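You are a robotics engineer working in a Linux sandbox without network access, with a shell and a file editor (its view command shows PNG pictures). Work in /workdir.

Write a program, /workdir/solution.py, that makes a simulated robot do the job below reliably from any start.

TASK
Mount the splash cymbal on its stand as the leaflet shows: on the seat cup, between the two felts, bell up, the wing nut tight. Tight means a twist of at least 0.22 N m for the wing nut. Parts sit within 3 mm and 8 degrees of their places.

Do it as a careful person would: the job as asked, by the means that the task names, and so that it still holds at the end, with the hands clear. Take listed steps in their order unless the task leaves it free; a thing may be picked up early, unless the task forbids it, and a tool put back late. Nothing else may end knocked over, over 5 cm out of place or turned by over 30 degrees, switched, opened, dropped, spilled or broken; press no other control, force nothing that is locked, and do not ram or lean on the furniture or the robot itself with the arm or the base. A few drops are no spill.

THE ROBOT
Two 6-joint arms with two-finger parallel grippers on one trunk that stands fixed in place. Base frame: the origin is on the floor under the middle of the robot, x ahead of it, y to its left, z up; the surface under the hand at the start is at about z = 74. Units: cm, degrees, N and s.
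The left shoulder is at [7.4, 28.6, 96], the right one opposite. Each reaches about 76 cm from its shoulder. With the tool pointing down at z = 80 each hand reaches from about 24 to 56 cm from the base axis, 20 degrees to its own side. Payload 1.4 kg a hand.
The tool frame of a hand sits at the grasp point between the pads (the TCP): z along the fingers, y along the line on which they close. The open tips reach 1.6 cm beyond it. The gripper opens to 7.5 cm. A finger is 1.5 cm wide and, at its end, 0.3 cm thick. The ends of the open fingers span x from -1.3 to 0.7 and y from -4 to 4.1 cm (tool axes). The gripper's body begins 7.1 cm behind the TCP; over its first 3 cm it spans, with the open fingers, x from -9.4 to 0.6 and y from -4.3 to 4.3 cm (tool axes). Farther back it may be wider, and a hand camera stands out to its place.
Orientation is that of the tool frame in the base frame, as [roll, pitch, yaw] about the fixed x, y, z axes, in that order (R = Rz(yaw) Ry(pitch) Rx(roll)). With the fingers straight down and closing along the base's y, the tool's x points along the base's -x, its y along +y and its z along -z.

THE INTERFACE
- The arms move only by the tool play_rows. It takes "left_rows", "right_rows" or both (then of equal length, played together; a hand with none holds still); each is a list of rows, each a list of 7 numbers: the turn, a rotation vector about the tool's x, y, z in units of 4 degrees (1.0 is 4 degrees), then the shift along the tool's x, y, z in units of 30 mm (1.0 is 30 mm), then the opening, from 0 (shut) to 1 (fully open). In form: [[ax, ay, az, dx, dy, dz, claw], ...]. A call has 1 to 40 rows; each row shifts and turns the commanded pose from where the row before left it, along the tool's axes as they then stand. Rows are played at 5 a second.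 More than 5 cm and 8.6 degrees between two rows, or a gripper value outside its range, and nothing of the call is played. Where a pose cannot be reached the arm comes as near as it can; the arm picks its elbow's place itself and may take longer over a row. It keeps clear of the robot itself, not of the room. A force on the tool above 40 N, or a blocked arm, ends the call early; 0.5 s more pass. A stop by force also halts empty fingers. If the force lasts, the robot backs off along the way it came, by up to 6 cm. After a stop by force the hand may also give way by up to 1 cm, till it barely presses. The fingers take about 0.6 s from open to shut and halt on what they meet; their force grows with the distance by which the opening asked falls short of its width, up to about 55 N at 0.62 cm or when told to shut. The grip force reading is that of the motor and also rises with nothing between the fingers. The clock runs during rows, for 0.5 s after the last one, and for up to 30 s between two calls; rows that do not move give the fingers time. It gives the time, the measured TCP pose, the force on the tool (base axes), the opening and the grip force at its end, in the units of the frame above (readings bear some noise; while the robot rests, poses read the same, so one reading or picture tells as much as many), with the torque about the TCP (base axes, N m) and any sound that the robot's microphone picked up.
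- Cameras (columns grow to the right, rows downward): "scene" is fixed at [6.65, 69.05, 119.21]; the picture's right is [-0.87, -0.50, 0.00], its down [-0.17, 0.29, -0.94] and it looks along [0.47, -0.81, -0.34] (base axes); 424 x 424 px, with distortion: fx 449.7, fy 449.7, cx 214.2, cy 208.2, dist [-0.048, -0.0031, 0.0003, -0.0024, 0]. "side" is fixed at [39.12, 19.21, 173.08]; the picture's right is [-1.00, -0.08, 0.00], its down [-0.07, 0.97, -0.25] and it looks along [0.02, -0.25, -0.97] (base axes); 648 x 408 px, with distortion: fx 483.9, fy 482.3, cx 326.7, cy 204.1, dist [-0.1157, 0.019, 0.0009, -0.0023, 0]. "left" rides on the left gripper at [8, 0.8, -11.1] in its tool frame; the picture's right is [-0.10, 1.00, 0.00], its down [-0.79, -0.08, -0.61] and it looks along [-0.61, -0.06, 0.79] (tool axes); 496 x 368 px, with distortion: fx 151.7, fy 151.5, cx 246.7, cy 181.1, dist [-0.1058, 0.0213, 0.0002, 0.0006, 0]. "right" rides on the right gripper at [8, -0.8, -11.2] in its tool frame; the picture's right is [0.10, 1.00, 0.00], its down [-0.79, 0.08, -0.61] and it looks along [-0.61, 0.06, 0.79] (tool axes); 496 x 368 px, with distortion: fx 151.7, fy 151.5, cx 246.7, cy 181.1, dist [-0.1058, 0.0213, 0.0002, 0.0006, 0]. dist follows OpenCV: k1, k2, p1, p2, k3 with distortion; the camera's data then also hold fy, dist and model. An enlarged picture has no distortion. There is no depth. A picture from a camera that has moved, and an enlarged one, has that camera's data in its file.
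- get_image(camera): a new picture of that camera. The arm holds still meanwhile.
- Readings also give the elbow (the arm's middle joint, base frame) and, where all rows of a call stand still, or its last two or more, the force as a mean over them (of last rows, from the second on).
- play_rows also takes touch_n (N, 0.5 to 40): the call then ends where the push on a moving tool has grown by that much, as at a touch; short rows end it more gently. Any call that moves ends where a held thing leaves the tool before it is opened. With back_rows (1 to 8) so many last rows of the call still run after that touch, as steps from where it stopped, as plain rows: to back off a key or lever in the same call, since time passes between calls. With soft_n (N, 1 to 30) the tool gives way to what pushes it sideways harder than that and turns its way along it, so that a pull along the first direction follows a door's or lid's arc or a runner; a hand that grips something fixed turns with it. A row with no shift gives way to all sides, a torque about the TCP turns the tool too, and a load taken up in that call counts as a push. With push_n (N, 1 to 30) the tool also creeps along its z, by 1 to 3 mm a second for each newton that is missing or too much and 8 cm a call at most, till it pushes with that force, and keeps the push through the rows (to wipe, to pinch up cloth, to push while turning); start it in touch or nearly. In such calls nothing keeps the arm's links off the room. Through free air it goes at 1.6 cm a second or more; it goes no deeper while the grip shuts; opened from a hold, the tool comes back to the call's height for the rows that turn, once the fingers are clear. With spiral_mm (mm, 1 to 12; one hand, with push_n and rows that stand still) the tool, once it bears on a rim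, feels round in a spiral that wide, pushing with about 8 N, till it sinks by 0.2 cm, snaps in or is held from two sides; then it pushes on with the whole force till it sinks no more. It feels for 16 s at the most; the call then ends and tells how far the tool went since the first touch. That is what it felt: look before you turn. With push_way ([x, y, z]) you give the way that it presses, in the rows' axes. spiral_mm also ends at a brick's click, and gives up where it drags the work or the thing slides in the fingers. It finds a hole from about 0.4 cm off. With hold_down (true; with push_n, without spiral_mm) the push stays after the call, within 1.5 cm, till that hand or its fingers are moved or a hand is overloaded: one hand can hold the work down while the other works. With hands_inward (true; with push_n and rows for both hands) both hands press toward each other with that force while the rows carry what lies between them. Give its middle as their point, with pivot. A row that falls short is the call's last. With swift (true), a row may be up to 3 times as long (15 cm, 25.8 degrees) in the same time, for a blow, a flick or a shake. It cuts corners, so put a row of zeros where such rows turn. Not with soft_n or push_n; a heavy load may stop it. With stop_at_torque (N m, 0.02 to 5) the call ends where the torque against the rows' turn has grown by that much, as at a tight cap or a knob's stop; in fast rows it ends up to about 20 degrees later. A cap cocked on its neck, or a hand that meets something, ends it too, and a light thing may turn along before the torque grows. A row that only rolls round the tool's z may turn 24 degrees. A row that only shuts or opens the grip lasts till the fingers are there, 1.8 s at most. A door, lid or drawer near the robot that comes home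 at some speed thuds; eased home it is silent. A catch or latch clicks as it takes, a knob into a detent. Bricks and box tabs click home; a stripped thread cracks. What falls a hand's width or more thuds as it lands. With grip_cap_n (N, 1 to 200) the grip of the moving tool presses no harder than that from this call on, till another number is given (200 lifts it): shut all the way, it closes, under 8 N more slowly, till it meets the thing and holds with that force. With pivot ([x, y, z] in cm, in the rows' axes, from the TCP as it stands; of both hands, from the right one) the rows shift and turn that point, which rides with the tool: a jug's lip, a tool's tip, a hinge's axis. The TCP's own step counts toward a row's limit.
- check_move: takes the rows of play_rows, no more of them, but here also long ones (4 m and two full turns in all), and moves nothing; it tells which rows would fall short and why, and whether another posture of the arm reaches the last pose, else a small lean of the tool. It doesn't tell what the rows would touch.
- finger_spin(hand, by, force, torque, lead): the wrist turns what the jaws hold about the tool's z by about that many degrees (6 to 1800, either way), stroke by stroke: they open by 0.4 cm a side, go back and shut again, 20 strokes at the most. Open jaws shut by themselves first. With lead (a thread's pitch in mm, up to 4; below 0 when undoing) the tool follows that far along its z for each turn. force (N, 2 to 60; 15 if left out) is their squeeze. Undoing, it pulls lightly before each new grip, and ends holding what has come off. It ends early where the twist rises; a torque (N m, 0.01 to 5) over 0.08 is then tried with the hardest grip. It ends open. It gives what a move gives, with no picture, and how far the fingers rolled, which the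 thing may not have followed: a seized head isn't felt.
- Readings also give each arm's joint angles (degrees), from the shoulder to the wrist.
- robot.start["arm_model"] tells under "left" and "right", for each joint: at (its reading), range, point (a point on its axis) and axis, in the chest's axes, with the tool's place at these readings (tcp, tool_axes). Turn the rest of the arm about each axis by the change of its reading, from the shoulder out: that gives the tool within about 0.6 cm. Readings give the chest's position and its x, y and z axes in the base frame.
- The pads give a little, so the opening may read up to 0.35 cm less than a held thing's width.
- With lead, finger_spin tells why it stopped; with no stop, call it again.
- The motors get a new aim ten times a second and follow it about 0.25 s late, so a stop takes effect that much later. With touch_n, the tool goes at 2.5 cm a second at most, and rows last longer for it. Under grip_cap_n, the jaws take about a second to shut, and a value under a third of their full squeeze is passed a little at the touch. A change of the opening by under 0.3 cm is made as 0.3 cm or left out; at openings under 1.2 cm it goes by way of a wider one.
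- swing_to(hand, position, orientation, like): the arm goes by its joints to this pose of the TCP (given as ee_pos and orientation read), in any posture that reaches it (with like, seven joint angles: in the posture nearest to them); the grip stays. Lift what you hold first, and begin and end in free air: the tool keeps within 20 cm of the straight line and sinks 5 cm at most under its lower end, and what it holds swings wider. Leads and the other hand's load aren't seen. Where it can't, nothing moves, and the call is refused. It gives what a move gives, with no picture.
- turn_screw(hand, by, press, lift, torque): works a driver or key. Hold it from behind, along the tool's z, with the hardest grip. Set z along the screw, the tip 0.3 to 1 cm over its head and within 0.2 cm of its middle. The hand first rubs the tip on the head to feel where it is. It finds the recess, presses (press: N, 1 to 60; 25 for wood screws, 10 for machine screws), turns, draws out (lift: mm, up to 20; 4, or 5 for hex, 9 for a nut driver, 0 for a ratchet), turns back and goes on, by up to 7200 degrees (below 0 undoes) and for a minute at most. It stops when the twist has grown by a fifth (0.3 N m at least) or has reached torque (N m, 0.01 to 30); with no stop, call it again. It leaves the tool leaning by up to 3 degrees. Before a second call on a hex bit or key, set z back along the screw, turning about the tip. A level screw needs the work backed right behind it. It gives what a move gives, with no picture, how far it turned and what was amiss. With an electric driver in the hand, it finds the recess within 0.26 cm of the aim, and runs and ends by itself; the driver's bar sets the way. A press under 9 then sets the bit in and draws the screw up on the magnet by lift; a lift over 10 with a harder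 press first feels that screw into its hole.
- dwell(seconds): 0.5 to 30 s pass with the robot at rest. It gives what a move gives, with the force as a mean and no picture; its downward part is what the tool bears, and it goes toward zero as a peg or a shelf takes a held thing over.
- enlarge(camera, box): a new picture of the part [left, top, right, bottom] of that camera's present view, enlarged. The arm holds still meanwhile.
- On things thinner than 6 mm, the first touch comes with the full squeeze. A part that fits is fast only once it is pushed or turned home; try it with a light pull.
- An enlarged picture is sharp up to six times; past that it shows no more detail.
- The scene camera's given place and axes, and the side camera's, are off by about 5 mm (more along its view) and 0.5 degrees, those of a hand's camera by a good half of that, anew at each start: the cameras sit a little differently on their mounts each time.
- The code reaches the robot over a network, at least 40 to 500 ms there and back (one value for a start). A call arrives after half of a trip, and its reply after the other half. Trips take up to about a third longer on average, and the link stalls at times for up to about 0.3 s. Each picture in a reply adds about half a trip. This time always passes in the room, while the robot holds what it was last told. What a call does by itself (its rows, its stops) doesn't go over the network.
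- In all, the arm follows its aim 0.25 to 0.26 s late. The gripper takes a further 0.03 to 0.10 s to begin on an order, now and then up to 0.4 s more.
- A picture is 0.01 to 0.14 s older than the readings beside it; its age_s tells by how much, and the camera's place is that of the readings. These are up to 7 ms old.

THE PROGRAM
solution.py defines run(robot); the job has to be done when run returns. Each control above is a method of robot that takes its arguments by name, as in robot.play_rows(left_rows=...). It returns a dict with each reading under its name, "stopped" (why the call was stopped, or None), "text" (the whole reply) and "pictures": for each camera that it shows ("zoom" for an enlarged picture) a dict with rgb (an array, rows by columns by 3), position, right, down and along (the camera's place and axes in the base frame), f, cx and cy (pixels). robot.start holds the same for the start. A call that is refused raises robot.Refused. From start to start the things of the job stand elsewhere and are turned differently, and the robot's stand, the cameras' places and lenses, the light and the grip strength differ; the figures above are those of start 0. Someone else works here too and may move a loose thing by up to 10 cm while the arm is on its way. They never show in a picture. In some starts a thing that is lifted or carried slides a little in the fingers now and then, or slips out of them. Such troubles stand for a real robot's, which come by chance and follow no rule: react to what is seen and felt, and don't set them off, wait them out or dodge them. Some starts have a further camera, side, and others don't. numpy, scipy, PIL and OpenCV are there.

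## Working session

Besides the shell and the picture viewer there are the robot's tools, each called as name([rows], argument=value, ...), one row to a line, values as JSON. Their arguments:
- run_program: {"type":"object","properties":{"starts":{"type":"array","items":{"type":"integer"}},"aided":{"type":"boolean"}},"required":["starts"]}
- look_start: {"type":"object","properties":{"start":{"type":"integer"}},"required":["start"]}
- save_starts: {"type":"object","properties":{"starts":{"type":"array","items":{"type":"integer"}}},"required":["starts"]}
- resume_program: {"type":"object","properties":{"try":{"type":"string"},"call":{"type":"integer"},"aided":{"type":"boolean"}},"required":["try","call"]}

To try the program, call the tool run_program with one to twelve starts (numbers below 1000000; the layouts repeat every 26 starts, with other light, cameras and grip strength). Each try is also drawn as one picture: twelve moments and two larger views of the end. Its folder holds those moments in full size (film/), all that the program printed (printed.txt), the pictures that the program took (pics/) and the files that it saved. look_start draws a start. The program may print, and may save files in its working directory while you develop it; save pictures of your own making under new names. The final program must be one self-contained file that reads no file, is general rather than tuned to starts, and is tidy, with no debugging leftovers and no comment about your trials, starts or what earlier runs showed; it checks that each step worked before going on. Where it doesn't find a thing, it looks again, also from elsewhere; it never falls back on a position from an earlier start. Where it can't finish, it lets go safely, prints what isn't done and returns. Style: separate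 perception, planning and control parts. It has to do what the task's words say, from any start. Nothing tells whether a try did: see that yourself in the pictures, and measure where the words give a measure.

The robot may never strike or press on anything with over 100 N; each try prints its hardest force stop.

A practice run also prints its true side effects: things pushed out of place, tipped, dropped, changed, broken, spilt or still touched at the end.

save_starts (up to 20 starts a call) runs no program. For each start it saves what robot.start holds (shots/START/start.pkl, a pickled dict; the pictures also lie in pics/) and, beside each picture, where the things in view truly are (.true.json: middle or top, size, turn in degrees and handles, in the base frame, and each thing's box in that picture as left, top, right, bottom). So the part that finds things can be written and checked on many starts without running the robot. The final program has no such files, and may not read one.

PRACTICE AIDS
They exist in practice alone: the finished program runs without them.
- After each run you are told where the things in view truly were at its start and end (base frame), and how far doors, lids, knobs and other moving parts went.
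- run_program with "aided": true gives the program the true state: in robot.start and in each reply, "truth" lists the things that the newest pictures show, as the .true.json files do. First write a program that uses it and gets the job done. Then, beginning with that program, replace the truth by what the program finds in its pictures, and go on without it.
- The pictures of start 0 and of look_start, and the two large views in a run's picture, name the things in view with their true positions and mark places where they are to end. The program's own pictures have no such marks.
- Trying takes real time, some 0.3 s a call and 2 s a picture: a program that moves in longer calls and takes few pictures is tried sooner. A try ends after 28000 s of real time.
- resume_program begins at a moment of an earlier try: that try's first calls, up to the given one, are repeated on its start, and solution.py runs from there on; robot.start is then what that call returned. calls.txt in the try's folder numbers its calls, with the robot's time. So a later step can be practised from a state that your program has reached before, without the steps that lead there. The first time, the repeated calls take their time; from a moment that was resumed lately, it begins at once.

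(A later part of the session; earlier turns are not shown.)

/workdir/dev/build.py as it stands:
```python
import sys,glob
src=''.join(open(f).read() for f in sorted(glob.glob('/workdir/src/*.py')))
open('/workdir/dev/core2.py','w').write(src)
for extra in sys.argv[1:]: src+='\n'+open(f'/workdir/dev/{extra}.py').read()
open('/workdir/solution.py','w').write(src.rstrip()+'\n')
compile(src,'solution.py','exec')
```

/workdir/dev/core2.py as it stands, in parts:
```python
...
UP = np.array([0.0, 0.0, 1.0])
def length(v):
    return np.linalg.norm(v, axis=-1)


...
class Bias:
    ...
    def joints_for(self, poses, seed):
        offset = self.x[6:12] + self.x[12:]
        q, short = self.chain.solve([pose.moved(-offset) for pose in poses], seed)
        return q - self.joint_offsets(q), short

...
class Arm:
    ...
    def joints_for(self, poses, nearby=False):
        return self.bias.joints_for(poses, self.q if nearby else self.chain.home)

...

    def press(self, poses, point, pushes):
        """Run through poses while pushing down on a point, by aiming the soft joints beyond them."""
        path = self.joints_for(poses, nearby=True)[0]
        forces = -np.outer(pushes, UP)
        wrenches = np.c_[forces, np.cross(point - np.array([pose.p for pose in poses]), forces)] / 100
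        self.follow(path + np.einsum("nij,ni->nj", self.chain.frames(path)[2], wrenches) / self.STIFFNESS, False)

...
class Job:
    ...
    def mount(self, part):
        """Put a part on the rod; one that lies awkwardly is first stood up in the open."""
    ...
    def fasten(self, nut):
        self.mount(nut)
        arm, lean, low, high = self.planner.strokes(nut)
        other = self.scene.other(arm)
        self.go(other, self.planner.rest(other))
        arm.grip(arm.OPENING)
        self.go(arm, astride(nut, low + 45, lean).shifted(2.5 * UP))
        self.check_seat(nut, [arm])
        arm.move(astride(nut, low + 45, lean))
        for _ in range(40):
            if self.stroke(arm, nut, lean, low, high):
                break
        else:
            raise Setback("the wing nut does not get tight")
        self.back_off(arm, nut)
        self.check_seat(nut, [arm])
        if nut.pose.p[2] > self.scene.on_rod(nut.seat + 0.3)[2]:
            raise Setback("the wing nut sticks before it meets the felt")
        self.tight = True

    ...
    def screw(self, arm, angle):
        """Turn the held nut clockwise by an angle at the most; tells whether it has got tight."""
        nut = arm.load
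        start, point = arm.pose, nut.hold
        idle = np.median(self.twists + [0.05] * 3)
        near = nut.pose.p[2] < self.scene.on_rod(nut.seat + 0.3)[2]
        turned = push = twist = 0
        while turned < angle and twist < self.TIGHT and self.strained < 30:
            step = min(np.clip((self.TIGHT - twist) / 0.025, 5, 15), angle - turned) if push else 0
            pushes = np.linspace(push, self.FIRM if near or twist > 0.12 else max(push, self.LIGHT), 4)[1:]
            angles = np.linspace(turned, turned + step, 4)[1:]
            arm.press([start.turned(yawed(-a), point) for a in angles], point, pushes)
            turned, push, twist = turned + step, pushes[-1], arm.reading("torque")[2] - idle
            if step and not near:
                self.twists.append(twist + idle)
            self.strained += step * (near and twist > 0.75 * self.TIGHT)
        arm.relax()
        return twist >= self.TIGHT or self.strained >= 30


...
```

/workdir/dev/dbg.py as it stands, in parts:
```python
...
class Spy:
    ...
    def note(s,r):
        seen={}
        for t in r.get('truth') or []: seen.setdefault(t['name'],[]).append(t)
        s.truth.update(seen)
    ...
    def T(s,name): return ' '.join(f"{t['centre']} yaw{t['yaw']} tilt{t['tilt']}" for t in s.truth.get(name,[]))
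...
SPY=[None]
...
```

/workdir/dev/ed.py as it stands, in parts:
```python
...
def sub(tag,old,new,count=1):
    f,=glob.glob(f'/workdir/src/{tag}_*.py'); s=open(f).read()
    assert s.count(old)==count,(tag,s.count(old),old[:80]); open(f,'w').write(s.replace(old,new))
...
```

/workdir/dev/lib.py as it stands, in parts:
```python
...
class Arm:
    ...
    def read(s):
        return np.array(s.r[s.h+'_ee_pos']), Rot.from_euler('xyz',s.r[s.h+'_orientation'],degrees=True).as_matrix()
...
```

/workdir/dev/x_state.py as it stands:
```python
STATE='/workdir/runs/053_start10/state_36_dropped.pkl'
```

```bash
cd /workdir && cat dev/dbg.py && ls runs | tail -15 && cat dev/res.sh && ls runs/071_start165 && tail -40 runs/071_start165/log.txt
```

```text
# ---- development harness ----
import pickle, sys, os
np.set_printoptions(precision=2,suppress=True,linewidth=170)
import builtins
LOGF=open('log.txt','a',buffering=1)
def print(*a):
    builtins.print(*a,file=LOGF)
    t=' '.join(map(str,a))
    if t.startswith(('Setback','Stopped','Not done','The cymbal','   !!','>')) or LOUD: builtins.print(t.replace('; the commanded pose is now the measured one','')[:190])
LOUD=False
class Spy:
    def __init__(s,robot): s.r=robot; s.start=robot.start; s.n=0; s.truth={}; s.Refused=robot.Refused; s.note(robot.start)
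    def note(s,r):
        seen={}
        for t in r.get('truth') or []: seen.setdefault(t['name'],[]).append(t)
        s.truth.update(seen)
    def __getattr__(s,k):
        if k.startswith('__') or k=='r': raise AttributeError(k)
        f=getattr(s.r,k)
        def g(**kw):
            r=f(**kw); s.n+=1; s.note(r)
            if k not in('get_image','enlarge'):
                extra=[l for l in r['text'].split('\n') if l and not l.startswith(('time_s','left_','right_','chest','right joints','left joints','stops so far')) and 'stops so far' not in l]
                if extra or r['stopped']: print('   !!',s.n,str(extra)[:300])
            return r
        return g
    def __getstate__(s): return dict(n=s.n,truth=s.truth)
    def __setstate__(s,d): s.__dict__.update(d)
    def T(s,name): return ' '.join(f"{t['centre']} yaw{t['yaw']} tilt{t['tilt']}" for t in s.truth.get(name,[]))
def overlay(view, traces, scale=2):
    im = cv2.resize((255*(view.rgb[..., ::-1]/255)**.75).astype(np.uint8), None, fx=scale, fy=scale, interpolation=cv2.INTER_CUBIC)
    for t in traces:
        if t.view is not view: continue
        for u, g in zip(t.uv, getattr(t, 'good', np.ones(len(t.uv), bool))):
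            cv2.circle(im, (int(((u[0] + .5) * scale - .5) * 16), int(((u[1] + .5) * scale - .5) * 16)), 7, (0, 255, 0) if g else (255, 0, 255), -1, cv2.LINE_AA, 4)
    return im
LAST=[]; NSAVE=[0]
_refine=refine
def refine(*a,**k):
    r=_refine(*a,**k); LAST[:]=r[0]; return r
def shot(tag,views=None,traces=None):
    traces=LAST if traces is None else traces
    views=views or list({id(t.view):t.view for t in traces}.values())
    os.makedirs('ov',exist_ok=True)
    for v in views:
        NSAVE[0]+=1; cv2.imwrite(f'ov/{NSAVE[0]:03d}_{tag}.jpg',overlay(v,traces),[1,90])
Pose.__repr__=lambda s:f'{s.p} t{np.degrees(np.arcsin(s.R[:2,2]))}'
def state(a,tag=''):
    print(f'#{a.robot.n}',tag,a.side[0],a.pose.p,'lag',a.aim.p-a.read_pose().p,'F',a.reading('wrist_force'),'T',a.reading('torque'),'w',a.width,a.reading('grasp_force'))
class Pk(pickle.Pickler):
    def reducer_override(s,o):
        if isinstance(o,Kind): return (eval,('__import__("builtins").DEVG["%s"]'%{'stand':'STAND','seat cup':'CUP','felt':'FELT','cymbal':'CYMBAL','wing nut':'NUT'}[o.name],))
        if isinstance(o,type) and globals().get(o.__name__) is o: return (eval,('__import__("builtins").DEVG["%s"]'%o.__name__,))
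        return NotImplemented
import builtins; builtins.DEVG=globals()
def save(obj,spy,tag):
    for a in obj.arms: a.reply={k:v for k,v in a.reply.items() if k!='pictures'}
    Pk(open(f'state_{spy.n}_{tag}.pkl','wb')).dump(obj); print('saved',spy.n,tag)
def load(path,robot):
    obj=pickle.load(open(path,'rb')); spy=obj.arms[0].robot; spy.r=robot; spy.start=robot.start; spy.Refused=robot.Refused
    return obj,spy

NAMES={'seat cup':'seat cup','wing nut':'wing nut','felt':'cymbal felt','cymbal':'splash cymbal','stand':'cymbal stand'}
SPY=[None]
def al(P): return f'az{bearing(P.R[:,2]):.0f} l{np.degrees(np.arccos(-P.R[2,2])):.0f}'
def log(*a): print(f'#{SPY[0].n}',*a)
def tru(p):
    T=SPY[0].truth.get(NAMES[p.kind.name])
    if not T: return ''
    t=min(T,key=lambda t:length(np.array(t['centre'])-p.middle)); return f"| truth {t['centre']} y{t['yaw']} t{t['tilt']}"
def hook(cls,name,after=None,before=None):
    f=getattr(cls,name)
    def g(*a,**k):
        c=before(*a,**k) if before else None
        r=f(*a,**k)
        if after: after(r,c,*a,**k)
        return r
    setattr(cls,name,g)
BEST=[0]
hook(Scene,'best_of',lambda r,c,*a:BEST.__setitem__(0,r))
def _find(r,c,s,p,a,w): log('find',p.kind.name,a.side[0],r,f'{BEST[0]:.2f}',*[t.tint() for t in LAST if t.thing is p],p.middle,f't{p.pose.tilt():.0f} y{bearing(p.pose.R[:,0]):.0f}',tru(p)); shot('find_'+p.kind.name,traces=s.traces([LAST[0].view],[p]) if LAST else []); (not r) and shot('findwide',[w],[])
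hook(Scene,'find',_find)
hook(Scene,'find_board',lambda r,c,s,v:(log('board',r,s.board.pose.p,f'{bearing(s.board.pose.R[:,0]):.1f} {agreement(LAST):.2f}'),shot('board')))
def _look(r,c,s,a):
    b,t=agreement(LAST,s.board),agreement(LAST,s.stand); d=a.pose.minus(c)
    if b<.62 or t<.4 or length(d[:3])>.5 or VERB: log('look',a.side[0],f'board {b:.2f} stand {t:.2f} d',d[:3],np.degrees(d[3:])); shot('look',[r])
hook(Scene,'look',_look,lambda s,a:a.pose)
hook(Scene,'confirm',lambda r,c,s,p,a,w:(log('confirm',p.kind.name,a.side[0],al(a.pose),r,f'{agreement(LAST):.2f}',p.pose.p-c.p,f't{p.pose.tilt():.0f}',[t.tint() for t in LAST]),shot('confirm')),lambda s,p,a,w:p.pose)
def _gauge(r,c,s,p,arms,groups=None):
    log('gauge',p.kind.name,r>=GLIMPSED,f'{agreement(LAST,p):.2f} rod {agreement(LAST,s.stand):.2f} hole',p.hole-s.on_rod(ROD_TOP),f't{p.pose.tilt():.1f} y{bearing(p.pose.R[:,0]):.0f} d',p.pose.p-c.p,tru(p),'tint',*[t.tint() for t in LAST if t.thing is p])
    if len(arms)>1 or agreement(LAST,p)<.6 or VERB: shot('gauge',[v for v in {id(t.view):t.view for t in LAST}.values() if v.f[0]>160])
hook(Scene,'gauge',_gauge,lambda s,p,*a:p.pose)
hook(Arm,'take',lambda r,c,a,p:log('take',r,'w',a.width,'F',a.reading('wrist_force'),'off',c),lambda a,p:a.pose.into(p.hold)-p.grip.pad)
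hook(Job,'lower',lambda r,c,j,a:log('lower',r,al(a.pose),'F',a.reading('wrist_force'),'w',a.width))
hook(Job,'sink',lambda r,c,j,a,h:SPY[0].n-c>1 and log('sink',f'{h:.1f}',SPY[0].n-c,r),lambda j,a,h:SPY[0].n)
hook(Job,'engage',lambda r,c,j,a:log('engage',r,RISE))
TW=[]; RISE=[0]
hook(Arm,'move',lambda r,c,a,*x,**k:RISE.__setitem__(0,round(float(a.pose.p[2]-c),2)),lambda a,*x,**k:a.pose.p[2])
hook(Arm,'press',lambda r,c,a,*x:TW.append((a.reading('torque')[2],*a.reading('wrist_force'))))
def _screw(r,c,j,a,g):
    T=np.array(TW); log('screw',a.side[0],r,c,'->',al(a.pose),'w',a.width,'T',T[:,0],'Fz',T[-1,3],f'lat {length(T[:,1:3]).max():.1f}',SPY[0].T('cymbal stand')); TW.clear()
hook(Job,'screw',_screw,lambda j,a,g:al(a.pose))
def _step(j,step,*a):
    if SAVE: save(j,SPY[0],step.__name__+(str(j.scene.parts.index(a[0])) if a else ''))
hook(Job,'persevere',None,_step)
FL=[]
hook(Arm,'follow',lambda r,c,a,path,free=True:FL.append(dict(n=SPY[0].n,side=a.side,q0=c[0],aim0=c[1],x=c[2],path=np.array(path),aim=a.aim_q,q=a.q,dir=a.direction,free=free,J=a.chain.frames(a.q)[2][0],load=a.load and a.load.kind.name,F=a.reading('wrist_force'),T=a.reading('torque'))),lambda a,*x,**k:(a.q,a.aim_q,a.friction.centre.copy()))
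def peek(a,tag,x=None):
    w=wide_view(a); p=a.load; v=close_view(a,w,a.pose.out([0,0,1]),3.6); shot(tag,[v],[Trace(v,p,[a.hand])] if p else [])
def _lifted(a,c,j,p):
    if p.grip is not p.kind.grip: peek(a,'lifted'); log('lifted',a.width,tru(p))
hook(Job,'fetch',_lifted)
def _bo(j,a,k):
    if a.load and a.load.known and a.pose.p[2]<80: peek(a,'down'); log('down',al(a.pose),a.width,a.load.middle,f't{a.load.pose.tilt():.0f}',tru(a.load),a.reading('wrist_force'))
hook(Job,'back_off',None,_bo)
def _lg(j):
    for a in j.arms:
        if a.load and not a.load.known:
            wide_view(a); [wide_view(o) for o in j.arms if o is not a]
            print('> lost',a.load.kind.name,'at',a.load.middle,'w',a.width,'from',a.load.origin,'stand',j.scene.stand.pose.p[:2],'now',SPY[0].T(NAMES[a.load.kind.name]))
hook(Job,'let_go',None,_lg)
VERB=False; SAVE=True
_run=run
def run(robot):
    SPY[0]=Spy(robot); _run(SPY[0]); pickle.dump(FL,open('follow.pkl','wb')); log('end',SPY[0].r.dwell(seconds=.5)['time_s'])
def resume(robot,path):
    job,SPY[0]=load(path,robot); return job
def _ov(r,c,s,p,v):
    holes = Thing(CYMBAL_HOLE, p.pose), Thing(CYMBAL_HOLE, p.pose @ OVERTURNED)
    print('orient',r,np.array([search(hole, spread(0.15, 0), [Trace(v, hole, s.cover(p))], 100) for hole in holes]),f't{c.tilt():.0f} t{p.pose.tilt():.0f}',p.middle,tru(p))
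hook(Scene,'orient',_ov,lambda s,p,v:p.pose)
068_start8
069_start9
070_start10
071_start142
071_start156
071_start157
071_start158
071_start159
071_start160
071_start161
071_start162
071_start163
071_start164
071_start165
071_start166
#!/bin/bash
# res.sh RUN_START CALL [extras]
f=$(ls /workdir/runs/$1/state_$2_*.pkl | head -1); echo "STATE='$f'" > /workdir/dev/x_state.py; shift; shift; python3 /workdir/dev/build.py dbg x_state x_res "$@"; echo $f
calls.txt
film
film.png
follow.pkl
log.txt
ov
pics
printed.txt
solution.py
state_0_survey.pkl
state_113_mount2.pkl
state_12_mount0.pkl
state_189_mount3.pkl
state_241_fasten4.pkl
state_57_mount1.pkl
state_661_withdraw.pkl
#391 gauge wing nut True 0.81 rod 0.95 hole [ 0.09  0.03 -0.54] t1.5 y-74 d [0.09 0.02 0.01] | truth [50.0, 2.0, 92.4] y104.0 t0 tint [0.16 0.22]
#402 screw l False az17 l33 -> az-74 l32 w 4.45 T [0.   0.06 0.08 0.1  0.07 0.06 0.04 0.03] Fz 1.8 lat 4.8 [50.0, 2.0, 83.3] yaw-90.0 tilt0
#406 gauge wing nut True 0.75 rod 0.93 hole [ 0.12  0.05 -0.6 ] t1.5 y-164 d [ 0.12  0.04 -0.02] | truth [50.0, 2.0, 92.4] y14.0 t0 tint [0.18 0.38]
#417 screw l False az17 l33 -> az-74 l32 w 1.79 T [-0.01  0.1   0.06  0.06  0.02  0.04  0.06  0.05] Fz 1.3 lat 4.7 [50.0, 2.0, 83.3] yaw-90.0 tilt0
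#421 gauge wing nut True 0.80 rod 0.90 hole [ 0.14  0.06 -0.64] t1.6 y105 d [ 0.15  0.05 -0.02] | truth [50.0, 2.0, 92.4] y-76.0 t0 tint [0.17 0.23]
#432 screw l False az16 l33 -> az-74 l32 w 4.45 T [0.06 0.08 0.04 0.07 0.06 0.06 0.04 0.06] Fz 1.9 lat 4.4 [50.1, 2.0, 83.3] yaw-90.0 tilt0
#436 gauge wing nut True 0.72 rod 0.88 hole [ 0.1   0.05 -0.64] t1.4 y16 d [0.11 0.05 0.04] | truth [50.1, 2.0, 92.3] y-166.0 t0 tint [0.21 0.37]
#447 screw l False az16 l33 -> az-74 l32 w 1.79 T [-0.03  0.07  0.04  0.09  0.05  0.06  0.08  0.04] Fz 2.0 lat 7.0 [50.1, 1.9, 83.3] yaw-90.0 tilt0
#451 gauge wing nut True 0.79 rod 0.85 hole [-0.09  0.01 -0.58] t0.9 y-74 d [-0.09  0.01  0.07] | truth [50.1, 1.9, 92.3] y104.0 t0 tint [0.16 0.2 ]
#462 screw l False az16 l33 -> az-74 l32 w 4.45 T [-0.02  0.01  0.11  0.05  0.1   0.07  0.07  0.09] Fz 3.5 lat 3.4 [50.1, 1.9, 83.3] yaw-90.0 tilt0
#466 gauge wing nut True 0.72 rod 0.82 hole [ 0.08  0.07 -0.71] t1.5 y-165 d [ 0.09  0.06 -0.06] | truth [50.1, 1.9, 92.3] y14.0 t0 tint [0.22 0.38]
#476 screw l False az16 l33 -> az-74 l33 w 1.79 T [0.   0.09 0.04 0.07 0.06 0.04 0.06 0.02] Fz 12.8 lat 2.6 [50.1, 1.9, 83.3] yaw-90.0 tilt0
#480 gauge wing nut True 0.83 rod 0.82 hole [ 0.09  0.08 -0.74] t1.5 y106 d [0.09 0.08 0.07] | truth [50.1, 1.9, 92.2] y-76.0 t0 tint [0.16 0.22]
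#490 screw l False az16 l33 -> az-74 l33 w 4.45 T [-0.03  0.07  0.03  0.05  0.09  0.07  0.05  0.04] Fz 12.7 lat 3.4 [50.1, 1.9, 83.3] yaw-90.0 tilt0
#494 gauge wing nut True 0.72 rod 0.85 hole [ 0.13  0.08 -0.79] t1.4 y16 d [0.13 0.08 0.03] | truth [50.1, 1.9, 92.2] y-167.0 t0 tint [0.22 0.34]
#505 screw l False az17 l33 -> az-74 l33 w 1.79 T [0.04 0.06 0.08 0.09 0.07 0.09 0.05 0.02] Fz 13.4 lat 5.6 [50.1, 1.9, 83.3] yaw-91.0 tilt0
#509 gauge wing nut True 0.83 rod 0.80 hole [ 0.08  0.08 -0.8 ] t1.6 y-74 d [0.1  0.08 0.05] | truth [50.1, 1.9, 92.2] y104.0 t0 tint [0.16 0.21]
#520 screw l False az17 l33 -> az-74 l32 w 4.45 T [0.   0.08 0.07 0.07 0.04 0.05 0.01 0.04] Fz 13.4 lat 5.1 [50.1, 1.9, 83.3] yaw-91.0 tilt0
#524 gauge wing nut True 0.69 rod 0.85 hole [ 0.08  0.08 -0.83] t1.5 y-164 d [0.09 0.07 0.06] | truth [50.1, 1.9, 92.1] y14.0 t0 tint [0.23 0.35]
#535 screw l False az16 l33 -> az-74 l32 w 1.79 T [-0.01  0.08  0.06  0.08  0.08  0.04  0.05  0.05] Fz 14.2 lat 3.8 [50.1, 1.9, 83.3] yaw-91.0 tilt0
#539 gauge wing nut True 0.82 rod 0.88 hole [ 0.11  0.09 -0.87] t1.6 y106 d [ 0.11  0.08 -0.02] | truth [50.1, 1.9, 92.1] y-76.0 t0 tint [0.14 0.23]
#550 screw l False az17 l33 -> az-73 l32 w 4.45 T [ 0.02  0.07  0.08  0.08  0.06 -0.01  0.06 -0.01] Fz 13.3 lat 6.0 [50.2, 1.9, 83.3] yaw-91.0 tilt0
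#554 gauge wing nut True 0.73 rod 0.82 hole [ 0.09  0.06 -0.9 ] t1.5 y15 d [0.1  0.06 0.05] | truth [50.2, 1.9, 92.1] y-167.0 t0 tint [0.26 0.28]
#565 screw l False az16 l33 -> az-75 l32 w 1.79 T [ 0.02  0.07  0.06  0.07  0.    0.01  0.06 -0.04] Fz 11.9 lat 5.1 [50.2, 1.9, 83.3] yaw-91.0 tilt0
#569 gauge wing nut True 0.81 rod 0.85 hole [ 0.11  0.08 -0.94] t1.6 y-75 d [0.13 0.07 0.02] | truth [50.2, 1.9, 92.1] y103.0 t0 tint [0.17 0.24]
#580 screw l False az16 l33 -> az-74 l32 w 4.45 T [-0.01  0.06  0.05  0.08  0.07  0.    0.02  0.01] Fz 14.3 lat 3.8 [50.2, 1.9, 83.3] yaw-91.0 tilt0
#584 gauge wing nut True 0.68 rod 0.88 hole [ 0.02  0.05 -0.93] t0.7 y-164 d [0.03 0.04 0.07] | truth [50.2, 1.9, 92.0] y14.0 t0 tint [0.2  0.36]
#595 screw l False az17 l33 -> az-73 l32 w 1.79 T [-0.02  0.04  0.09  0.07  0.06  0.06  0.03  0.08] Fz 14.1 lat 3.6 [50.2, 1.9, 83.3] yaw-91.0 tilt0
#599 gauge wing nut True 0.74 rod 0.88 hole [-0.03  0.05 -0.93] t0.9 y107 d [-0.02  0.04  0.07] | truth [50.2, 1.9, 92.0] y-76.0 t0 tint [0.14 0.2 ]
#610 screw l False az18 l33 -> az-74 l32 w 4.45 T [-0.06  0.06  0.09  0.11  0.04  0.06  0.09  0.01] Fz 14.3 lat 4.7 [50.2, 1.9, 83.4] yaw-91.0 tilt0
#614 gauge wing nut True 0.79 rod 0.88 hole [ 0.11  0.06 -1.03] t1.6 y14 d [ 0.12  0.06 -0.09] | truth [50.2, 1.9, 92.0] y-168.0 t0 tint [0.27 0.27]
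#625 screw l False az15 l33 -> az-74 l33 w 1.79 T [0.02 0.08 0.05 0.07 0.06 0.06 0.03] Fz 13.4 lat 3.7 [50.2, 1.9, 83.3] yaw-91.0 tilt0
#629 gauge wing nut True 0.80 rod 0.90 hole [ 0.06  0.07 -1.03] t1.5 y-75 d [ 0.07  0.07 -0.03] | truth [50.2, 1.9, 91.9] y103.0 t0 tint [0.15 0.21]
#641 screw l False az15 l33 -> az-74 l32 w 4.45 T [0.07 0.09 0.05 0.06 0.06 0.07 0.03 0.03] Fz 12.4 lat 3.0 [50.2, 1.8, 83.3] yaw-91.0 tilt0
#645 gauge wing nut True 0.68 rod 0.85 hole [ 0.03  0.04 -1.07] t1.0 y-164 d [ 0.04  0.04 -0.07] | truth [50.2, 1.8, 91.9] y13.0 t0 tint [0.21 0.37]
#656 screw l True az16 l33 -> az-60 l32 w 1.67 T [-0.03  0.08  0.15  0.17 -0.04  0.4   0.41  0.47] Fz 12.7 lat 4.1 [50.3, 1.8, 83.3] yaw-91.0 tilt0
#661 gauge wing nut True 0.79 rod 0.93 hole [ 0.01 -0.02 -1.1 ] t1.4 y146 d [-0.05 -0.02 -0.1 ] | truth [50.3, 1.8, 91.9] y-36.0 t0 tint [0.17 0.11]
saved 661 withdraw
The cymbal is mounted.
#663 end 1000.8
```

```bash
cd /workdir && cat dev/x_res.py; cat dev/ed.py; for s in 142 156 157 158 159 160 161 162 163 164 165 166; do echo "== $s $(ls runs/071_start$s | grep fasten4)"; grep ' screw ' runs/071_start$s/log.txt | sed -E 's/.*screw (.) .*Fz ([-0-9.]+) lat [0-9.]+ (\[[^]]*\]).*/\1 \2 \3/' | awk 'NR==1||NR%4==0{printf "%s | ", $0} END{print $0}'; done
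```

```text
def run(robot):
    job=resume(robot,STATE)
    def survey(j): pass
    Job.survey=survey
    for step in job.do, job.leave:
        try: step()
        except Impasse as e: print('Stopped',e)
    print('>',job.undone()); log('end')
import glob
def sub(tag,old,new,count=1):
    f,=glob.glob(f'/workdir/src/{tag}_*.py'); s=open(f).read()
    assert s.count(old)==count,(tag,s.count(old),old[:80]); open(f,'w').write(s.replace(old,new))
def between(tag,a,b,new):
    f,=glob.glob(f'/workdir/src/{tag}_*.py'); s=open(f).read()
    assert s.count(a)==1,(tag,s.count(a),a); i=s.index(a); j=s.index(b,i+len(a)) if b else len(s); open(f,'w').write(s[:i]+new+s[j:])
== 142 state_215_fasten4.pkl
r 2.1 [45.0, 7.0, 83.3] | l 2.6 [45.0, 7.0, 83.3] | l 2.5 [45.0, 7.0, 83.3] | l 13.0 [45.1, 7.0, 83.3] | l 11.8 [45.1, 7.0, 83.3] | l 13.6 [45.1, 7.0, 83.3] | l 11.8 [45.1, 7.0, 83.3] | l 13.2 [45.1, 7.0, 83.3]
== 156 state_204_fasten4.pkl
r 1.3 [45.0, -3.0, 83.3] | r 1.6 [45.0, -3.0, 83.3] | r 2.6 [45.0, -3.0, 83.3] | r 2.4 [45.1, -3.0, 83.3] | r 1.8 [45.1, -3.0, 83.3] | r 13.1 [45.1, -3.0, 83.3] | r 12.7 [45.2, -3.0, 83.3] | r 13.7 [45.2, -3.0, 83.3]
== 157 state_205_fasten4.pkl
r 1.9 [50.0, -3.0, 83.3] | r 2.2 [50.0, -3.0, 83.3] | r 1.6 [50.0, -3.0, 83.3] | r 2.3 [50.1, -3.0, 83.3] | r 2.4 [50.1, -3.0, 83.3] | r 13.0 [50.2, -2.9, 83.3] | r 13.1 [50.2, -2.9, 83.3] | r 13.6 [50.2, -2.9, 83.3]
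== 158 state_228_fasten4.pkl
r 0.6 [50.0, 2.0, 83.3] | l 6.0 [50.0, 2.0, 83.3] | l 2.6 [50.0, 2.0, 83.3] | l 2.7 [50.0, 1.9, 83.3] | l 13.0 [50.0, 1.9, 83.3] | l 11.7 [50.0, 1.9, 83.3] | l 11.7 [50.0, 1.9, 83.3] | l 14.2 [50.0, 1.9, 83.3]
== 159 state_218_fasten4.pkl
r -1.1 [45.0, 2.0, 83.4] | l 3.2 [45.0, 2.0, 83.3] | l 1.1 [45.0, 2.0, 83.3] | l 4.1 [45.1, 2.0, 83.3] | l 13.2 [45.1, 2.0, 83.3] | l 13.1 [45.1, 1.9, 83.3] | l 12.9 [45.2, 1.9, 83.3] | l 13.0 [45.2, 1.9, 83.3]
== 160 state_220_fasten4.pkl
r 0.2 [45.0, 7.0, 83.3] | l 1.1 [45.0, 7.0, 83.3] | l 0.7 [45.0, 7.0, 83.3] | l 1.5 [45.0, 7.0, 83.4] | l 12.2 [45.0, 7.0, 83.3] | l 13.3 [45.1, 7.0, 83.3] | l 11.8 [45.1, 7.0, 83.3] | l 12.6 [45.1, 7.0, 83.3]
== 161 state_213_fasten4.pkl
r -0.6 [40.0, 7.0, 83.3] | l 1.1 [40.0, 7.0, 83.3] | l 1.5 [40.0, 7.0, 83.3] | l 1.3 [40.0, 7.0, 83.3] | l 12.5 [40.1, 7.0, 83.3] | l 12.2 [40.1, 7.0, 83.3] | l 12.6 [40.1, 6.9, 83.3] | l 13.7 [40.2, 6.9, 83.3]
== 162 state_217_fasten4.pkl
r 0.5 [40.0, 7.0, 83.3] | r 2.3 [40.0, 7.0, 83.3] | r 1.5 [40.0, 7.0, 83.3] | r 2.2 [40.0, 7.0, 83.3] | r 12.3 [40.0, 7.0, 83.3] | r 12.6 [40.0, 6.9, 83.3] | r 12.6 [40.0, 6.9, 83.3] | r 12.5 [40.0, 6.9, 83.3]
== 163 state_226_fasten4.pkl
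r -0.3 [45.0, 7.0, 83.3] | l 1.4 [45.0, 7.0, 83.3] | l 1.5 [45.1, 7.0, 83.3] | l 2.0 [45.1, 7.0, 83.3] | l 13.2 [45.1, 7.0, 83.3] | l 13.4 [45.2, 7.0, 83.3] | l 13.8 [45.3, 6.9, 83.3] | l 13.4 [45.3, 6.9, 83.3]
== 164 state_226_fasten4.pkl
r 0.9 [45.0, 2.0, 83.3] | l 2.3 [45.0, 2.0, 83.3] | l 1.6 [45.0, 2.0, 83.3] | l 2.3 [45.1, 2.0, 83.3] | l 12.9 [45.1, 2.0, 83.3] | l 12.9 [45.1, 1.9, 83.3] | l 12.9 [45.1, 1.9, 83.3] | l 11.6 [45.2, 1.9, 83.3]
== 165 state_241_fasten4.pkl
r 1.1 [50.0, 2.0, 83.3] | l 3.4 [50.0, 2.0, 83.3] | l 1.8 [50.0, 2.0, 83.3] | l 3.5 [50.1, 1.9, 83.3] | l 13.4 [50.1, 1.9, 83.3] | l 14.3 [50.2, 1.9, 83.3] | l 12.4 [50.2, 1.8, 83.3] | l 12.7 [50.3, 1.8, 83.3]
== 166 state_242_fasten4.pkl
r 0.7 [45.0, -3.0, 83.3] | r 0.8 [45.0, -3.0, 83.3] | r 3.5 [45.0, -3.0, 83.3] | r 1.1 [45.0, -3.0, 83.3] | r 3.8 [45.0, -3.0, 83.3] | r 12.5 [45.1, -3.0, 83.3] | r 13.1 [45.1, -3.0, 83.3] | r 12.8 [45.1, -3.0, 83.3]
```

```bash
cd /workdir && python3 - <<'E'
import sys; sys.path.insert(0,'dev')
from ed import *
sub('f','''    def press(self, poses, point, pushes):
        """Run through poses while pushing down on a point, by aiming the soft joints beyond them."""
        path = self.joints_for(poses, nearby=True)[0]
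        forces = -np.outer(pushes, UP)
''','''    def press(self, poses, point, forces):
        """Run through poses while pushing on a point, by aiming the soft joints beyond them."""
        path = self.joints_for(poses, nearby=True)[0]
''')
sub('g','''        self.mount(nut)
        arm, lean''','''        self.mount(nut)
        self.scene.note(self.scene.stand)
        arm, lean''')
sub('g','''        nut = arm.load
        start, point = arm.pose, nut.hold
''','''        nut, stand = arm.load, self.scene.stand
        start, point = arm.pose, nut.hold
        pull = np.clip(15 * (stand.origin - stand.middle), -2.5, 2.5) * nut.mounted  # N, lest the stand creep away
''')
sub('g','''point, pushes)
''','''point, pull - np.outer(pushes, UP))
''')
s=open('dev/dbg.py').read()
s=s.replace("""f'lat {length(T[:,1:3]).max():.1f}',SPY[0].T('cymbal stand'))""","""f'lat {length(T[:,1:3]).max():.1f}',SPY[0].T('cymbal stand'),'drift',(j.scene.stand.middle-j.scene.stand.origin)[:2])""")
open('dev/dbg.py','w').write(s)
E
python3 dev/build.py dbg
```

```text
(no output)
```

run_program(starts=[167,168,182,183,189,191], aided=true)

```text
start 167: the program ran to its end; ended at 974 s after 620 calls; force stops 0; side effects: none; picture: runs/072_start167/film.png
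truly, at the start (base frame, cm): seat cup middle [44.3, -19.3, 76.7], turned -155.0 degrees; cymbal felt middle [55.0, -20.5, 75.5], turned -90.0 degrees; splash cymbal middle [50.0, 10.0, 80.4], turned -90.0 degrees; cymbal felt middle [54.0, -29.0, 75.5], turned -90.0 degrees; wing nut middle [45.0, -29.0, 76.1], turned -65.0 degrees; cymbal stand middle [50.0, -8.0, 83.3], turned -90.0 degrees; grey parts board middle [50.0, -8.0, 77.8], turned -90.0 degrees
truly, at the end (base frame, cm): seat cup middle [50.0, -7.9, 88.9], turned -148.0 degrees; cymbal felt middle [50.1, -7.9, 88.6], turned -76.0 degrees; splash cymbal middle [50.1, -7.9, 88.7], turned -68.0 degrees; cymbal felt middle [50.1, -7.9, 90.0], turned -57.0 degrees; wing nut middle [50.1, -8.0, 91.9], turned -46.0 degrees; address label middle [46.3, 59.0, 81.5], turned -90.0 degrees; label feeder middle [50.6, 59.0, 77.7], turned -90.0 degrees; cymbal stand middle [50.1, -8.0, 83.3], turned -91.0 degrees; grey parts board middle [50.0, -8.0, 77.8], turned -90.0 degrees
The cymbal is mounted.

start 168: the program ran to its end; ended at 984 s after 675 calls; force stops 0; side effects: none; picture: runs/072_start168/film.png
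truly, at the start (base frame, cm): seat cup middle [40.5, -5.5, 76.7], turned -90.0 degrees; cymbal felt middle [50.3, -7.1, 75.5], turned -150.0 degrees; splash cymbal middle [45.0, 25.0, 80.4], turned -90.0 degrees; cymbal felt middle [49.0, -14.0, 75.5], turned -90.0 degrees; wing nut middle [42.8, -15.2, 75.8], turned -29.0 degrees; cymbal stand middle [45.0, 7.0, 83.3], turned -90.0 degrees; grey parts board middle [45.0, 7.0, 77.8], turned -90.0 degrees
truly, at the end (base frame, cm): seat cup middle [45.0, 6.9, 88.9], turned -86.0 degrees; cymbal felt middle [45.1, 6.8, 88.6], turned -153.0 degrees; splash cymbal middle [45.1, 6.8, 88.7], turned -110.0 degrees; cymbal felt middle [45.1, 6.8, 90.0], turned -75.0 degrees; wing nut middle [45.0, 6.9, 91.9], turned 155.0 degrees; cymbal stand middle [45.0, 6.9, 83.3], turned -91.0 degrees; grey parts board middle [45.0, 7.0, 77.8], turned -90.0 degrees; address label middle [41.3, 74.0, 81.5], turned -90.0 degrees
The cymbal is mounted.

start 182: the program ran to its end; ended at 974 s after 635 calls; force stops 0; side effects: none; picture: runs/072_start182/film.png
truly, at the start (base frame, cm): seat cup middle [40.5, -15.5, 76.7], turned -90.0 degrees; cymbal felt middle [50.0, -15.5, 75.5], turned -90.0 degrees; splash cymbal middle [45.0, 15.0, 80.4], turned -90.0 degrees; cymbal felt middle [47.8, -22.2, 75.5], turned -54.0 degrees; wing nut middle [40.0, -24.0, 76.1], turned -65.0 degrees; cymbal stand middle [45.0, -3.0, 83.3], turned -90.0 degrees; grey parts board middle [45.0, -3.0, 77.8], turned -90.0 degrees
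truly, at the end (base frame, cm): seat cup middle [45.2, -3.0, 88.9], turned -77.0 degrees; cymbal felt middle [45.2, -3.1, 88.6], turned -79.0 degrees; splash cymbal middle [45.3, -3.1, 88.7], turned -101.0 degrees; cymbal felt middle [45.3, -3.0, 90.0], turned -33.0 degrees; wing nut middle [45.1, -3.0, 91.9], turned -38.0 degrees; address label middle [41.3, 64.0, 81.5], turned -90.0 degrees; label feeder middle [45.6, 64.0, 77.7], turned -90.0 degrees; cymbal stand middle [45.1, -3.0, 83.3], turned -91.0 degrees
The cymbal is mounted.

start 183: the program ran to its end; ended at 1009 s after 649 calls; force stops 0; side effects: none; picture: runs/072_start183/film.png
truly, at the start (base frame, cm): seat cup middle [45.5, -15.5, 76.7], turned -90.0 degrees; cymbal felt middle [55.1, -17.3, 75.5], turned 28.0 degrees; splash cymbal middle [50.0, 15.0, 80.4], turned -90.0 degrees; cymbal felt middle [54.0, -24.0, 75.5], turned -90.0 degrees; wing nut middle [45.0, -24.0, 76.1], turned -65.0 degrees; cymbal stand middle [50.0, -3.0, 83.3], turned -90.0 degrees; grey parts board middle [50.0, -3.0, 77.8], turned -90.0 degrees
truly, at the end (base frame, cm): seat cup middle [50.2, -2.9, 88.9], turned -65.0 degrees; cymbal felt middle [50.3, -2.9, 88.6], turned 28.0 degrees; splash cymbal middle [50.3, -2.9, 88.7], turned -69.0 degrees; cymbal felt middle [50.3, -2.9, 90.0], turned -77.0 degrees; wing nut middle [50.2, -2.9, 91.9], turned -34.0 degrees; address label middle [46.3, 64.0, 81.5], turned -90.0 degrees; label feeder middle [50.6, 64.0, 77.7], turned -90.0 degrees
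Setback: the seat cup is not where it was.
   !! 219 ['stopped in row 7 (right hand): the held thing left the tool']
Setback: the wing nut left the fingers.
> lost wing nut at [ 46.2  -24.27  80.31] w 2.97 from [ 45.96 -24.22  76.04] stand [50.64 -3.23] now [44.7, -23.1, 76.1] yaw-66.0 tilt0
The cymbal is mounted.

start 189: the program ran to its end; ended at 976 s after 674 calls; force stops 0; side effects: none; picture: runs/072_start189/film.png
truly, at the start (base frame, cm): seat cup middle [41.4, -6.7, 76.7], turned 14.0 degrees; cymbal felt middle [50.0, -5.5, 75.5], turned -90.0 degrees; splash cymbal middle [45.0, 25.0, 80.4], turned -90.0 degrees; cymbal felt middle [50.8, -12.1, 75.5], turned -4.0 degrees; wing nut middle [40.0, -14.0, 76.1], turned -65.0 degrees; cymbal stand middle [45.0, 7.0, 83.3], turned -90.0 degrees; grey parts board middle [45.0, 7.0, 77.8], turned -90.0 degrees
truly, at the end (base frame, cm): seat cup middle [45.1, 6.9, 88.9], turned 19.0 degrees; cymbal felt middle [45.1, 6.8, 88.6], turned -108.0 degrees; splash cymbal middle [45.1, 6.8, 88.7], turned -106.0 degrees; cymbal felt middle [45.1, 6.8, 90.0], turned -60.0 degrees; wing nut middle [45.0, 7.0, 91.9], turned -31.0 degrees; cymbal stand middle [45.0, 7.0, 83.3], turned -91.0 degrees; grey parts board middle [45.0, 7.0, 77.8], turned -90.0 degrees; address label middle [41.3, 74.0, 81.5], turned -90.0 degrees
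Setback: the felt is not where it was.
The cymbal is mounted.

start 191: the program ran to its end; ended at 889 s after 646 calls; force stops 0; side effects: none; picture: runs/072_start191/film.png
truly, at the start (base frame, cm): seat cup middle [45.5, -10.5, 76.7], turned -90.0 degrees; cymbal felt middle [55.0, -10.5, 75.5], turned -90.0 degrees; splash cymbal middle [50.0, 20.0, 80.4], turned -90.0 degrees; cymbal felt middle [52.2, -18.7, 75.5], turned -63.0 degrees; wing nut middle [45.0, -19.0, 76.1], turned -65.0 degrees; cymbal stand middle [50.0, 2.0, 83.3], turned -90.0 degrees; grey parts board middle [50.0, 2.0, 77.8], turned -90.0 degrees
truly, at the end (base frame, cm): seat cup middle [50.1, 1.8, 88.9], turned -83.0 degrees; cymbal felt middle [50.1, 1.8, 88.6], turned -74.0 degrees; splash cymbal middle [50.1, 1.8, 88.7], turned -76.0 degrees; cymbal felt middle [50.1, 1.8, 90.0], turned -36.0 degrees; wing nut middle [50.0, 1.9, 91.9], turned -39.0 degrees; address label middle [46.3, 69.0, 81.5], turned -90.0 degrees
The cymbal is mounted.
```

```bash
cd /workdir && for s in 167 168 182 183 189 191; do echo "== $s"; grep ' screw ' runs/072_start$s/log.txt | sed -E 's/.*screw (.) .*Fz ([-0-9.]+) lat ([0-9.]+) \[([^,]*), ([^,]*),.*drift (.*)/\1 Fz\2 lat\3 \4,\5 \6/' | awk 'NR<=2||NR%3==0{print $0} END{print $0}'; done; grep -E 'gauge (cymbal|felt|seat)' runs/072_start182/log.txt | cut -c1-170
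```

```text
== 167
r Fz-0.5 lat4.0 50.0,-8.0 [-0.18 -0.24]
r Fz2.2 lat3.1 50.0,-8.0 [-0.02 -0.  ]
r Fz1.2 lat2.6 50.0,-8.0 [-0.03  0.  ]
r Fz1.9 lat3.0 50.0,-8.0 [-0.03  0.  ]
r Fz1.7 lat4.1 50.0,-8.0 [-0.02  0.01]
r Fz2.5 lat2.8 50.0,-8.0 [-0.    0.01]
r Fz1.3 lat3.4 50.0,-8.0 [-0.    0.02]
r Fz12.8 lat3.0 50.1,-8.0 [0.02 0.01]
r Fz12.0 lat3.0 50.1,-8.0 [0.02 0.02]
r Fz12.4 lat3.0 50.1,-8.0 [0.02 0.01]
r Fz13.1 lat2.9 50.1,-8.0 [0.01 0.01]
== 168
r Fz1.6 lat3.7 45.0,7.0 [-0.23 -0.32]
l Fz2.2 lat2.7 45.0,7.0 [0.03 0.01]
l Fz0.7 lat3.3 45.0,7.0 [0.05 0.02]
l Fz1.1 lat2.9 45.0,7.0 [0.05 0.03]
l Fz1.7 lat4.4 45.0,7.0 [0.04 0.01]
l Fz1.4 lat2.7 45.0,6.9 [ 0.05 -0.01]
l Fz12.5 lat2.5 45.0,6.9 [ 0.05 -0.01]
l Fz12.8 lat3.2 45.0,6.9 [ 0.05 -0.02]
l Fz13.0 lat2.6 45.0,6.9 [ 0.06 -0.02]
l Fz12.7 lat2.6 45.0,6.9 [ 0.06 -0.03]
l Fz13.8 lat2.6 45.0,6.9 [ 0.07 -0.03]
== 182
r Fz0.4 lat3.2 45.0,-3.0 [-0.16 -0.13]
r Fz1.7 lat4.0 45.0,-3.0 [-0.02 -0.01]
r Fz2.8 lat3.2 45.0,-3.0 [-0.03 -0.01]
r Fz0.5 lat3.5 45.0,-3.0 [-0.02  0.01]
r Fz0.6 lat2.8 45.1,-3.0 [-0.01  0.02]
r Fz2.4 lat4.2 45.1,-3.0 [0.01 0.02]
r Fz1.8 lat4.1 45.1,-3.0 [0.04 0.02]
r Fz12.5 lat2.9 45.1,-3.0 [0.03 0.02]
r Fz11.1 lat3.3 45.1,-3.0 [0.03 0.02]
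r Fz12.8 lat2.1 45.1,-3.0 [0.05 0.02]
r Fz12.7 lat1.7 45.1,-3.0 [0.04 0.02]
== 183
r Fz0.8 lat5.4 50.0,-3.0 [-0.19 -0.2 ]
r Fz1.2 lat3.5 50.0,-3.0 [-0.01 -0.01]
r Fz2.2 lat4.6 50.0,-3.0 [-0.01 -0.01]
r Fz2.9 lat3.7 50.0,-3.0 [0.02 0.01]
r Fz2.7 lat2.9 50.1,-2.9 [0.05 0.02]
r Fz4.3 lat4.9 50.1,-2.9 [0.05 0.04]
r Fz6.3 lat3.7 50.1,-2.9 [0.06 0.05]
r Fz13.7 lat2.8 50.1,-2.9 [0.09 0.05]
r Fz14.2 lat3.4 50.1,-2.9 [0.08 0.06]
r Fz14.6 lat2.7 50.2,-2.9 [0.11 0.08]
r Fz12.5 lat2.4 50.2,-2.9 [0.11 0.09]
== 189
r Fz0.7 lat4.0 45.0,7.0 [-0.17 -0.28]
l Fz1.9 lat3.6 45.0,7.0 [ 0.01 -0.  ]
l Fz3.0 lat3.1 45.0,7.0 [0.04 0.  ]
l Fz2.3 lat3.9 45.0,7.0 [0.07 0.02]
l Fz5.0 lat2.7 45.0,7.0 [0.07 0.  ]
l Fz2.4 lat3.9 45.0,7.0 [ 0.08 -0.01]
l Fz13.8 lat2.5 45.0,7.0 [ 0.07 -0.03]
l Fz11.9 lat3.4 45.0,7.0 [ 0.09 -0.03]
l Fz13.2 lat2.6 45.0,6.9 [ 0.09 -0.04]
l Fz13.0 lat2.3 45.0,6.9 [ 0.09 -0.04]
l Fz12.8 lat2.4 45.0,7.0 [ 0.09 -0.05]
== 191
r Fz1.7 lat4.4 50.0,2.0 [-0.23 -0.27]
l Fz1.9 lat3.9 50.0,2.0 [0.03 0.02]
l Fz2.2 lat4.4 50.0,2.0 [0.08 0.05]
l Fz4.0 lat4.1 50.0,1.9 [0.09 0.06]
l Fz1.3 lat3.2 50.0,1.9 [0.09 0.03]
l Fz2.6 lat4.2 50.0,1.9 [0.1  0.01]
l Fz13.8 lat3.3 50.0,1.9 [ 0.1  -0.01]
l Fz13.9 lat3.3 50.0,1.9 [ 0.1  -0.03]
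l Fz13.7 lat3.6 50.0,1.9 [ 0.12 -0.04]
l Fz12.7 lat3.8 50.0,1.9 [ 0.12 -0.05]
l Fz12.5 lat3.3 50.0,1.9 [ 0.12 -0.05]
#29 gauge seat cup True 0.98 rod 0.90 hole [ 0.55 -0.14  1.94] t0.2 y33 d [ 0.32 -0.03 -0.09] | truth [45.6, -3.1, 95.5] y-79.0 t0 tint [0.12 0.14] [0.1  0.15]
#38 gauge seat cup True 0.97 rod 0.91 hole [0.05 0.09 0.51] t0.2 y35 d [ 0.02 -0.03  0.03] | truth [45.1, -2.9, 94.0] y-76.0 t0 tint [0.11 0.13] [0.11 0.18]
#50 gauge seat cup True 0.98 rod 0.85 hole [-0.05 -0.01 -4.6 ] t0.0 y35 d [-0.   -0.05 -0.07] | truth [45.0, -3.0, 89.0] y-76.0 t0 tint [0.14 0.12] [0.1  0.15]
#56 gauge seat cup True 0.92 rod 0.88 hole [-0.05 -0.01 -4.68] t0.0 y34 d [-0.04 -0.    0.02] | truth [45.0, -3.0, 88.9] y-76.0 t0 tint [0.13 0.14] [0.1  0.14]
#76 gauge felt True 0.59 rod 0.92 hole [ 0.43 -0.44  2.3 ] t2.9 y32 d [ 0.15 -0.08 -0.1 ] | truth [45.4, -3.4, 94.7] y-77.0 t1 tint [0.54 0.01] [0.33 0.09]
#86 gauge felt True 0.61 rod 0.92 hole [-0.01  0.28  0.64] t0.3 y31 d [-0.09  0.1   0.04] | truth [45.0, -2.7, 93.0] y-79.0 t2 tint [0.52 0.01] [0.37 0.1 ]
#95 gauge felt True 0.61 rod 0.89 hole [0.09 0.2  0.78] t0.6 y32 d [-0.02  0.04  0.01] | truth [45.1, -2.8, 93.1] y-79.0 t1 tint [0.48 0.  ] [0.35 0.09]
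#104 gauge felt True 0.59 rod 0.93 hole [-0.    0.01  0.6 ] t0.3 y31 d [0.   0.03 0.01] | truth [45.0, -3.0, 92.9] y-79.0 t2 tint [0.51 0.  ] [0.38 0.09]
#112 gauge felt True 0.65 rod 0.87 hole [-0.02 -0.07 -1.67] t1.3 y30 d [-0.08 -0.01 -0.04] | truth [45.0, -3.0, 90.7] y-79.0 t1 tint [0.43 0.02] [0.39 0.08]
#118 gauge felt True 0.83 rod 0.85 hole [-0.01 -0.02 -3.77] t0.7 y30 d [ 0.   -0.01  0.04] | truth [45.0, -3.0, 88.6] y-78.0 t0 tint [0.62 0.05] [0.47 0.07]
#140 gauge cymbal True 0.96 rod 0.78 hole [ 0.04 -0.11  2.12] t5.3 y-9 d [0.12 0.1  0.06] | truth [45.1, -3.0, 93.4] y-100.0 t5 tint [0.34 0.74] [0.33 0.59] [0.39 0.89] [
#152 gauge cymbal True 0.97 rod 0.79 hole [-0.07 -0.09  0.63] t5.1 y-7 d [-0.07 -0.08 -0.01] | truth [45.0, -3.0, 91.9] y-100.0 t5 tint [0.37 0.73] [0.34 0.65] [0.35 0.87
#163 gauge cymbal True 0.95 rod 0.77 hole [-0.07 -0.09 -2.35] t4.9 y-7 d [-0.05 -0.08  0.  ] | truth [45.0, -3.0, 88.9] y-101.0 t5 tint [0.37 0.75] [0.33 0.63] [0.39 0.9 
#172 gauge cymbal True 0.93 rod 0.83 hole [-0.09 -0.14 -2.52] t0.2 y-7 d [-0.05 -0.1   0.09] | truth [45.0, -3.0, 88.7] y-100.0 t0 tint [0.35 0.69] [0.29 0.51] [0.28 0.49
#190 gauge felt True 0.68 rod 0.98 hole [ 0.19 -0.15  1.65] t1.4 y34 d [ 0.13 -0.02 -0.13] | truth [45.2, -3.2, 94.0] y-33.0 t0 tint [0.51 0.02] [0.33 0.07]
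#200 gauge felt True 0.68 rod 0.95 hole [-0.1   0.15  0.56] t0.1 y36 d [-0.08  0.04  0.02] | truth [44.9, -2.9, 92.9] y-32.0 t1 tint [0.51 0.03] [0.35 0.09]
#208 gauge felt True 0.63 rod 0.97 hole [0.05 0.11 0.67] t0.3 y38 d [-0.01 -0.02  0.01] | truth [45.1, -2.9, 93.0] y-32.0 t1 tint [0.49 0.03] [0.36 0.1 ]
#216 gauge felt True 0.71 rod 0.94 hole [-0.03  0.04 -1.35] t1.7 y37 d [-0.09 -0.04 -0.  ] | truth [45.0, -2.9, 91.0] y-32.0 t2 tint [0.49 0.03] [0.39 0.07]
#222 gauge felt True 0.52 rod 0.95 hole [ 0.    0.09 -2.44] t1.0 y37 d [-0.    0.05  0.01] | truth [45.0, -2.9, 90.0] y-32.0 t0 tint [0.56 0.03] [0.45 0.05]
```

```bash
cd /workdir && python3 - <<'E'
import sys; sys.path.insert(0,'dev')
from ed import *
sub('g','np.clip(15 * (stand.origin - stand.middle), -2.5, 2.5)','np.clip(30 * (stand.origin - stand.middle), -3, 3)')
E
python3 dev/build.py dbg
```

```text
(no output)
```

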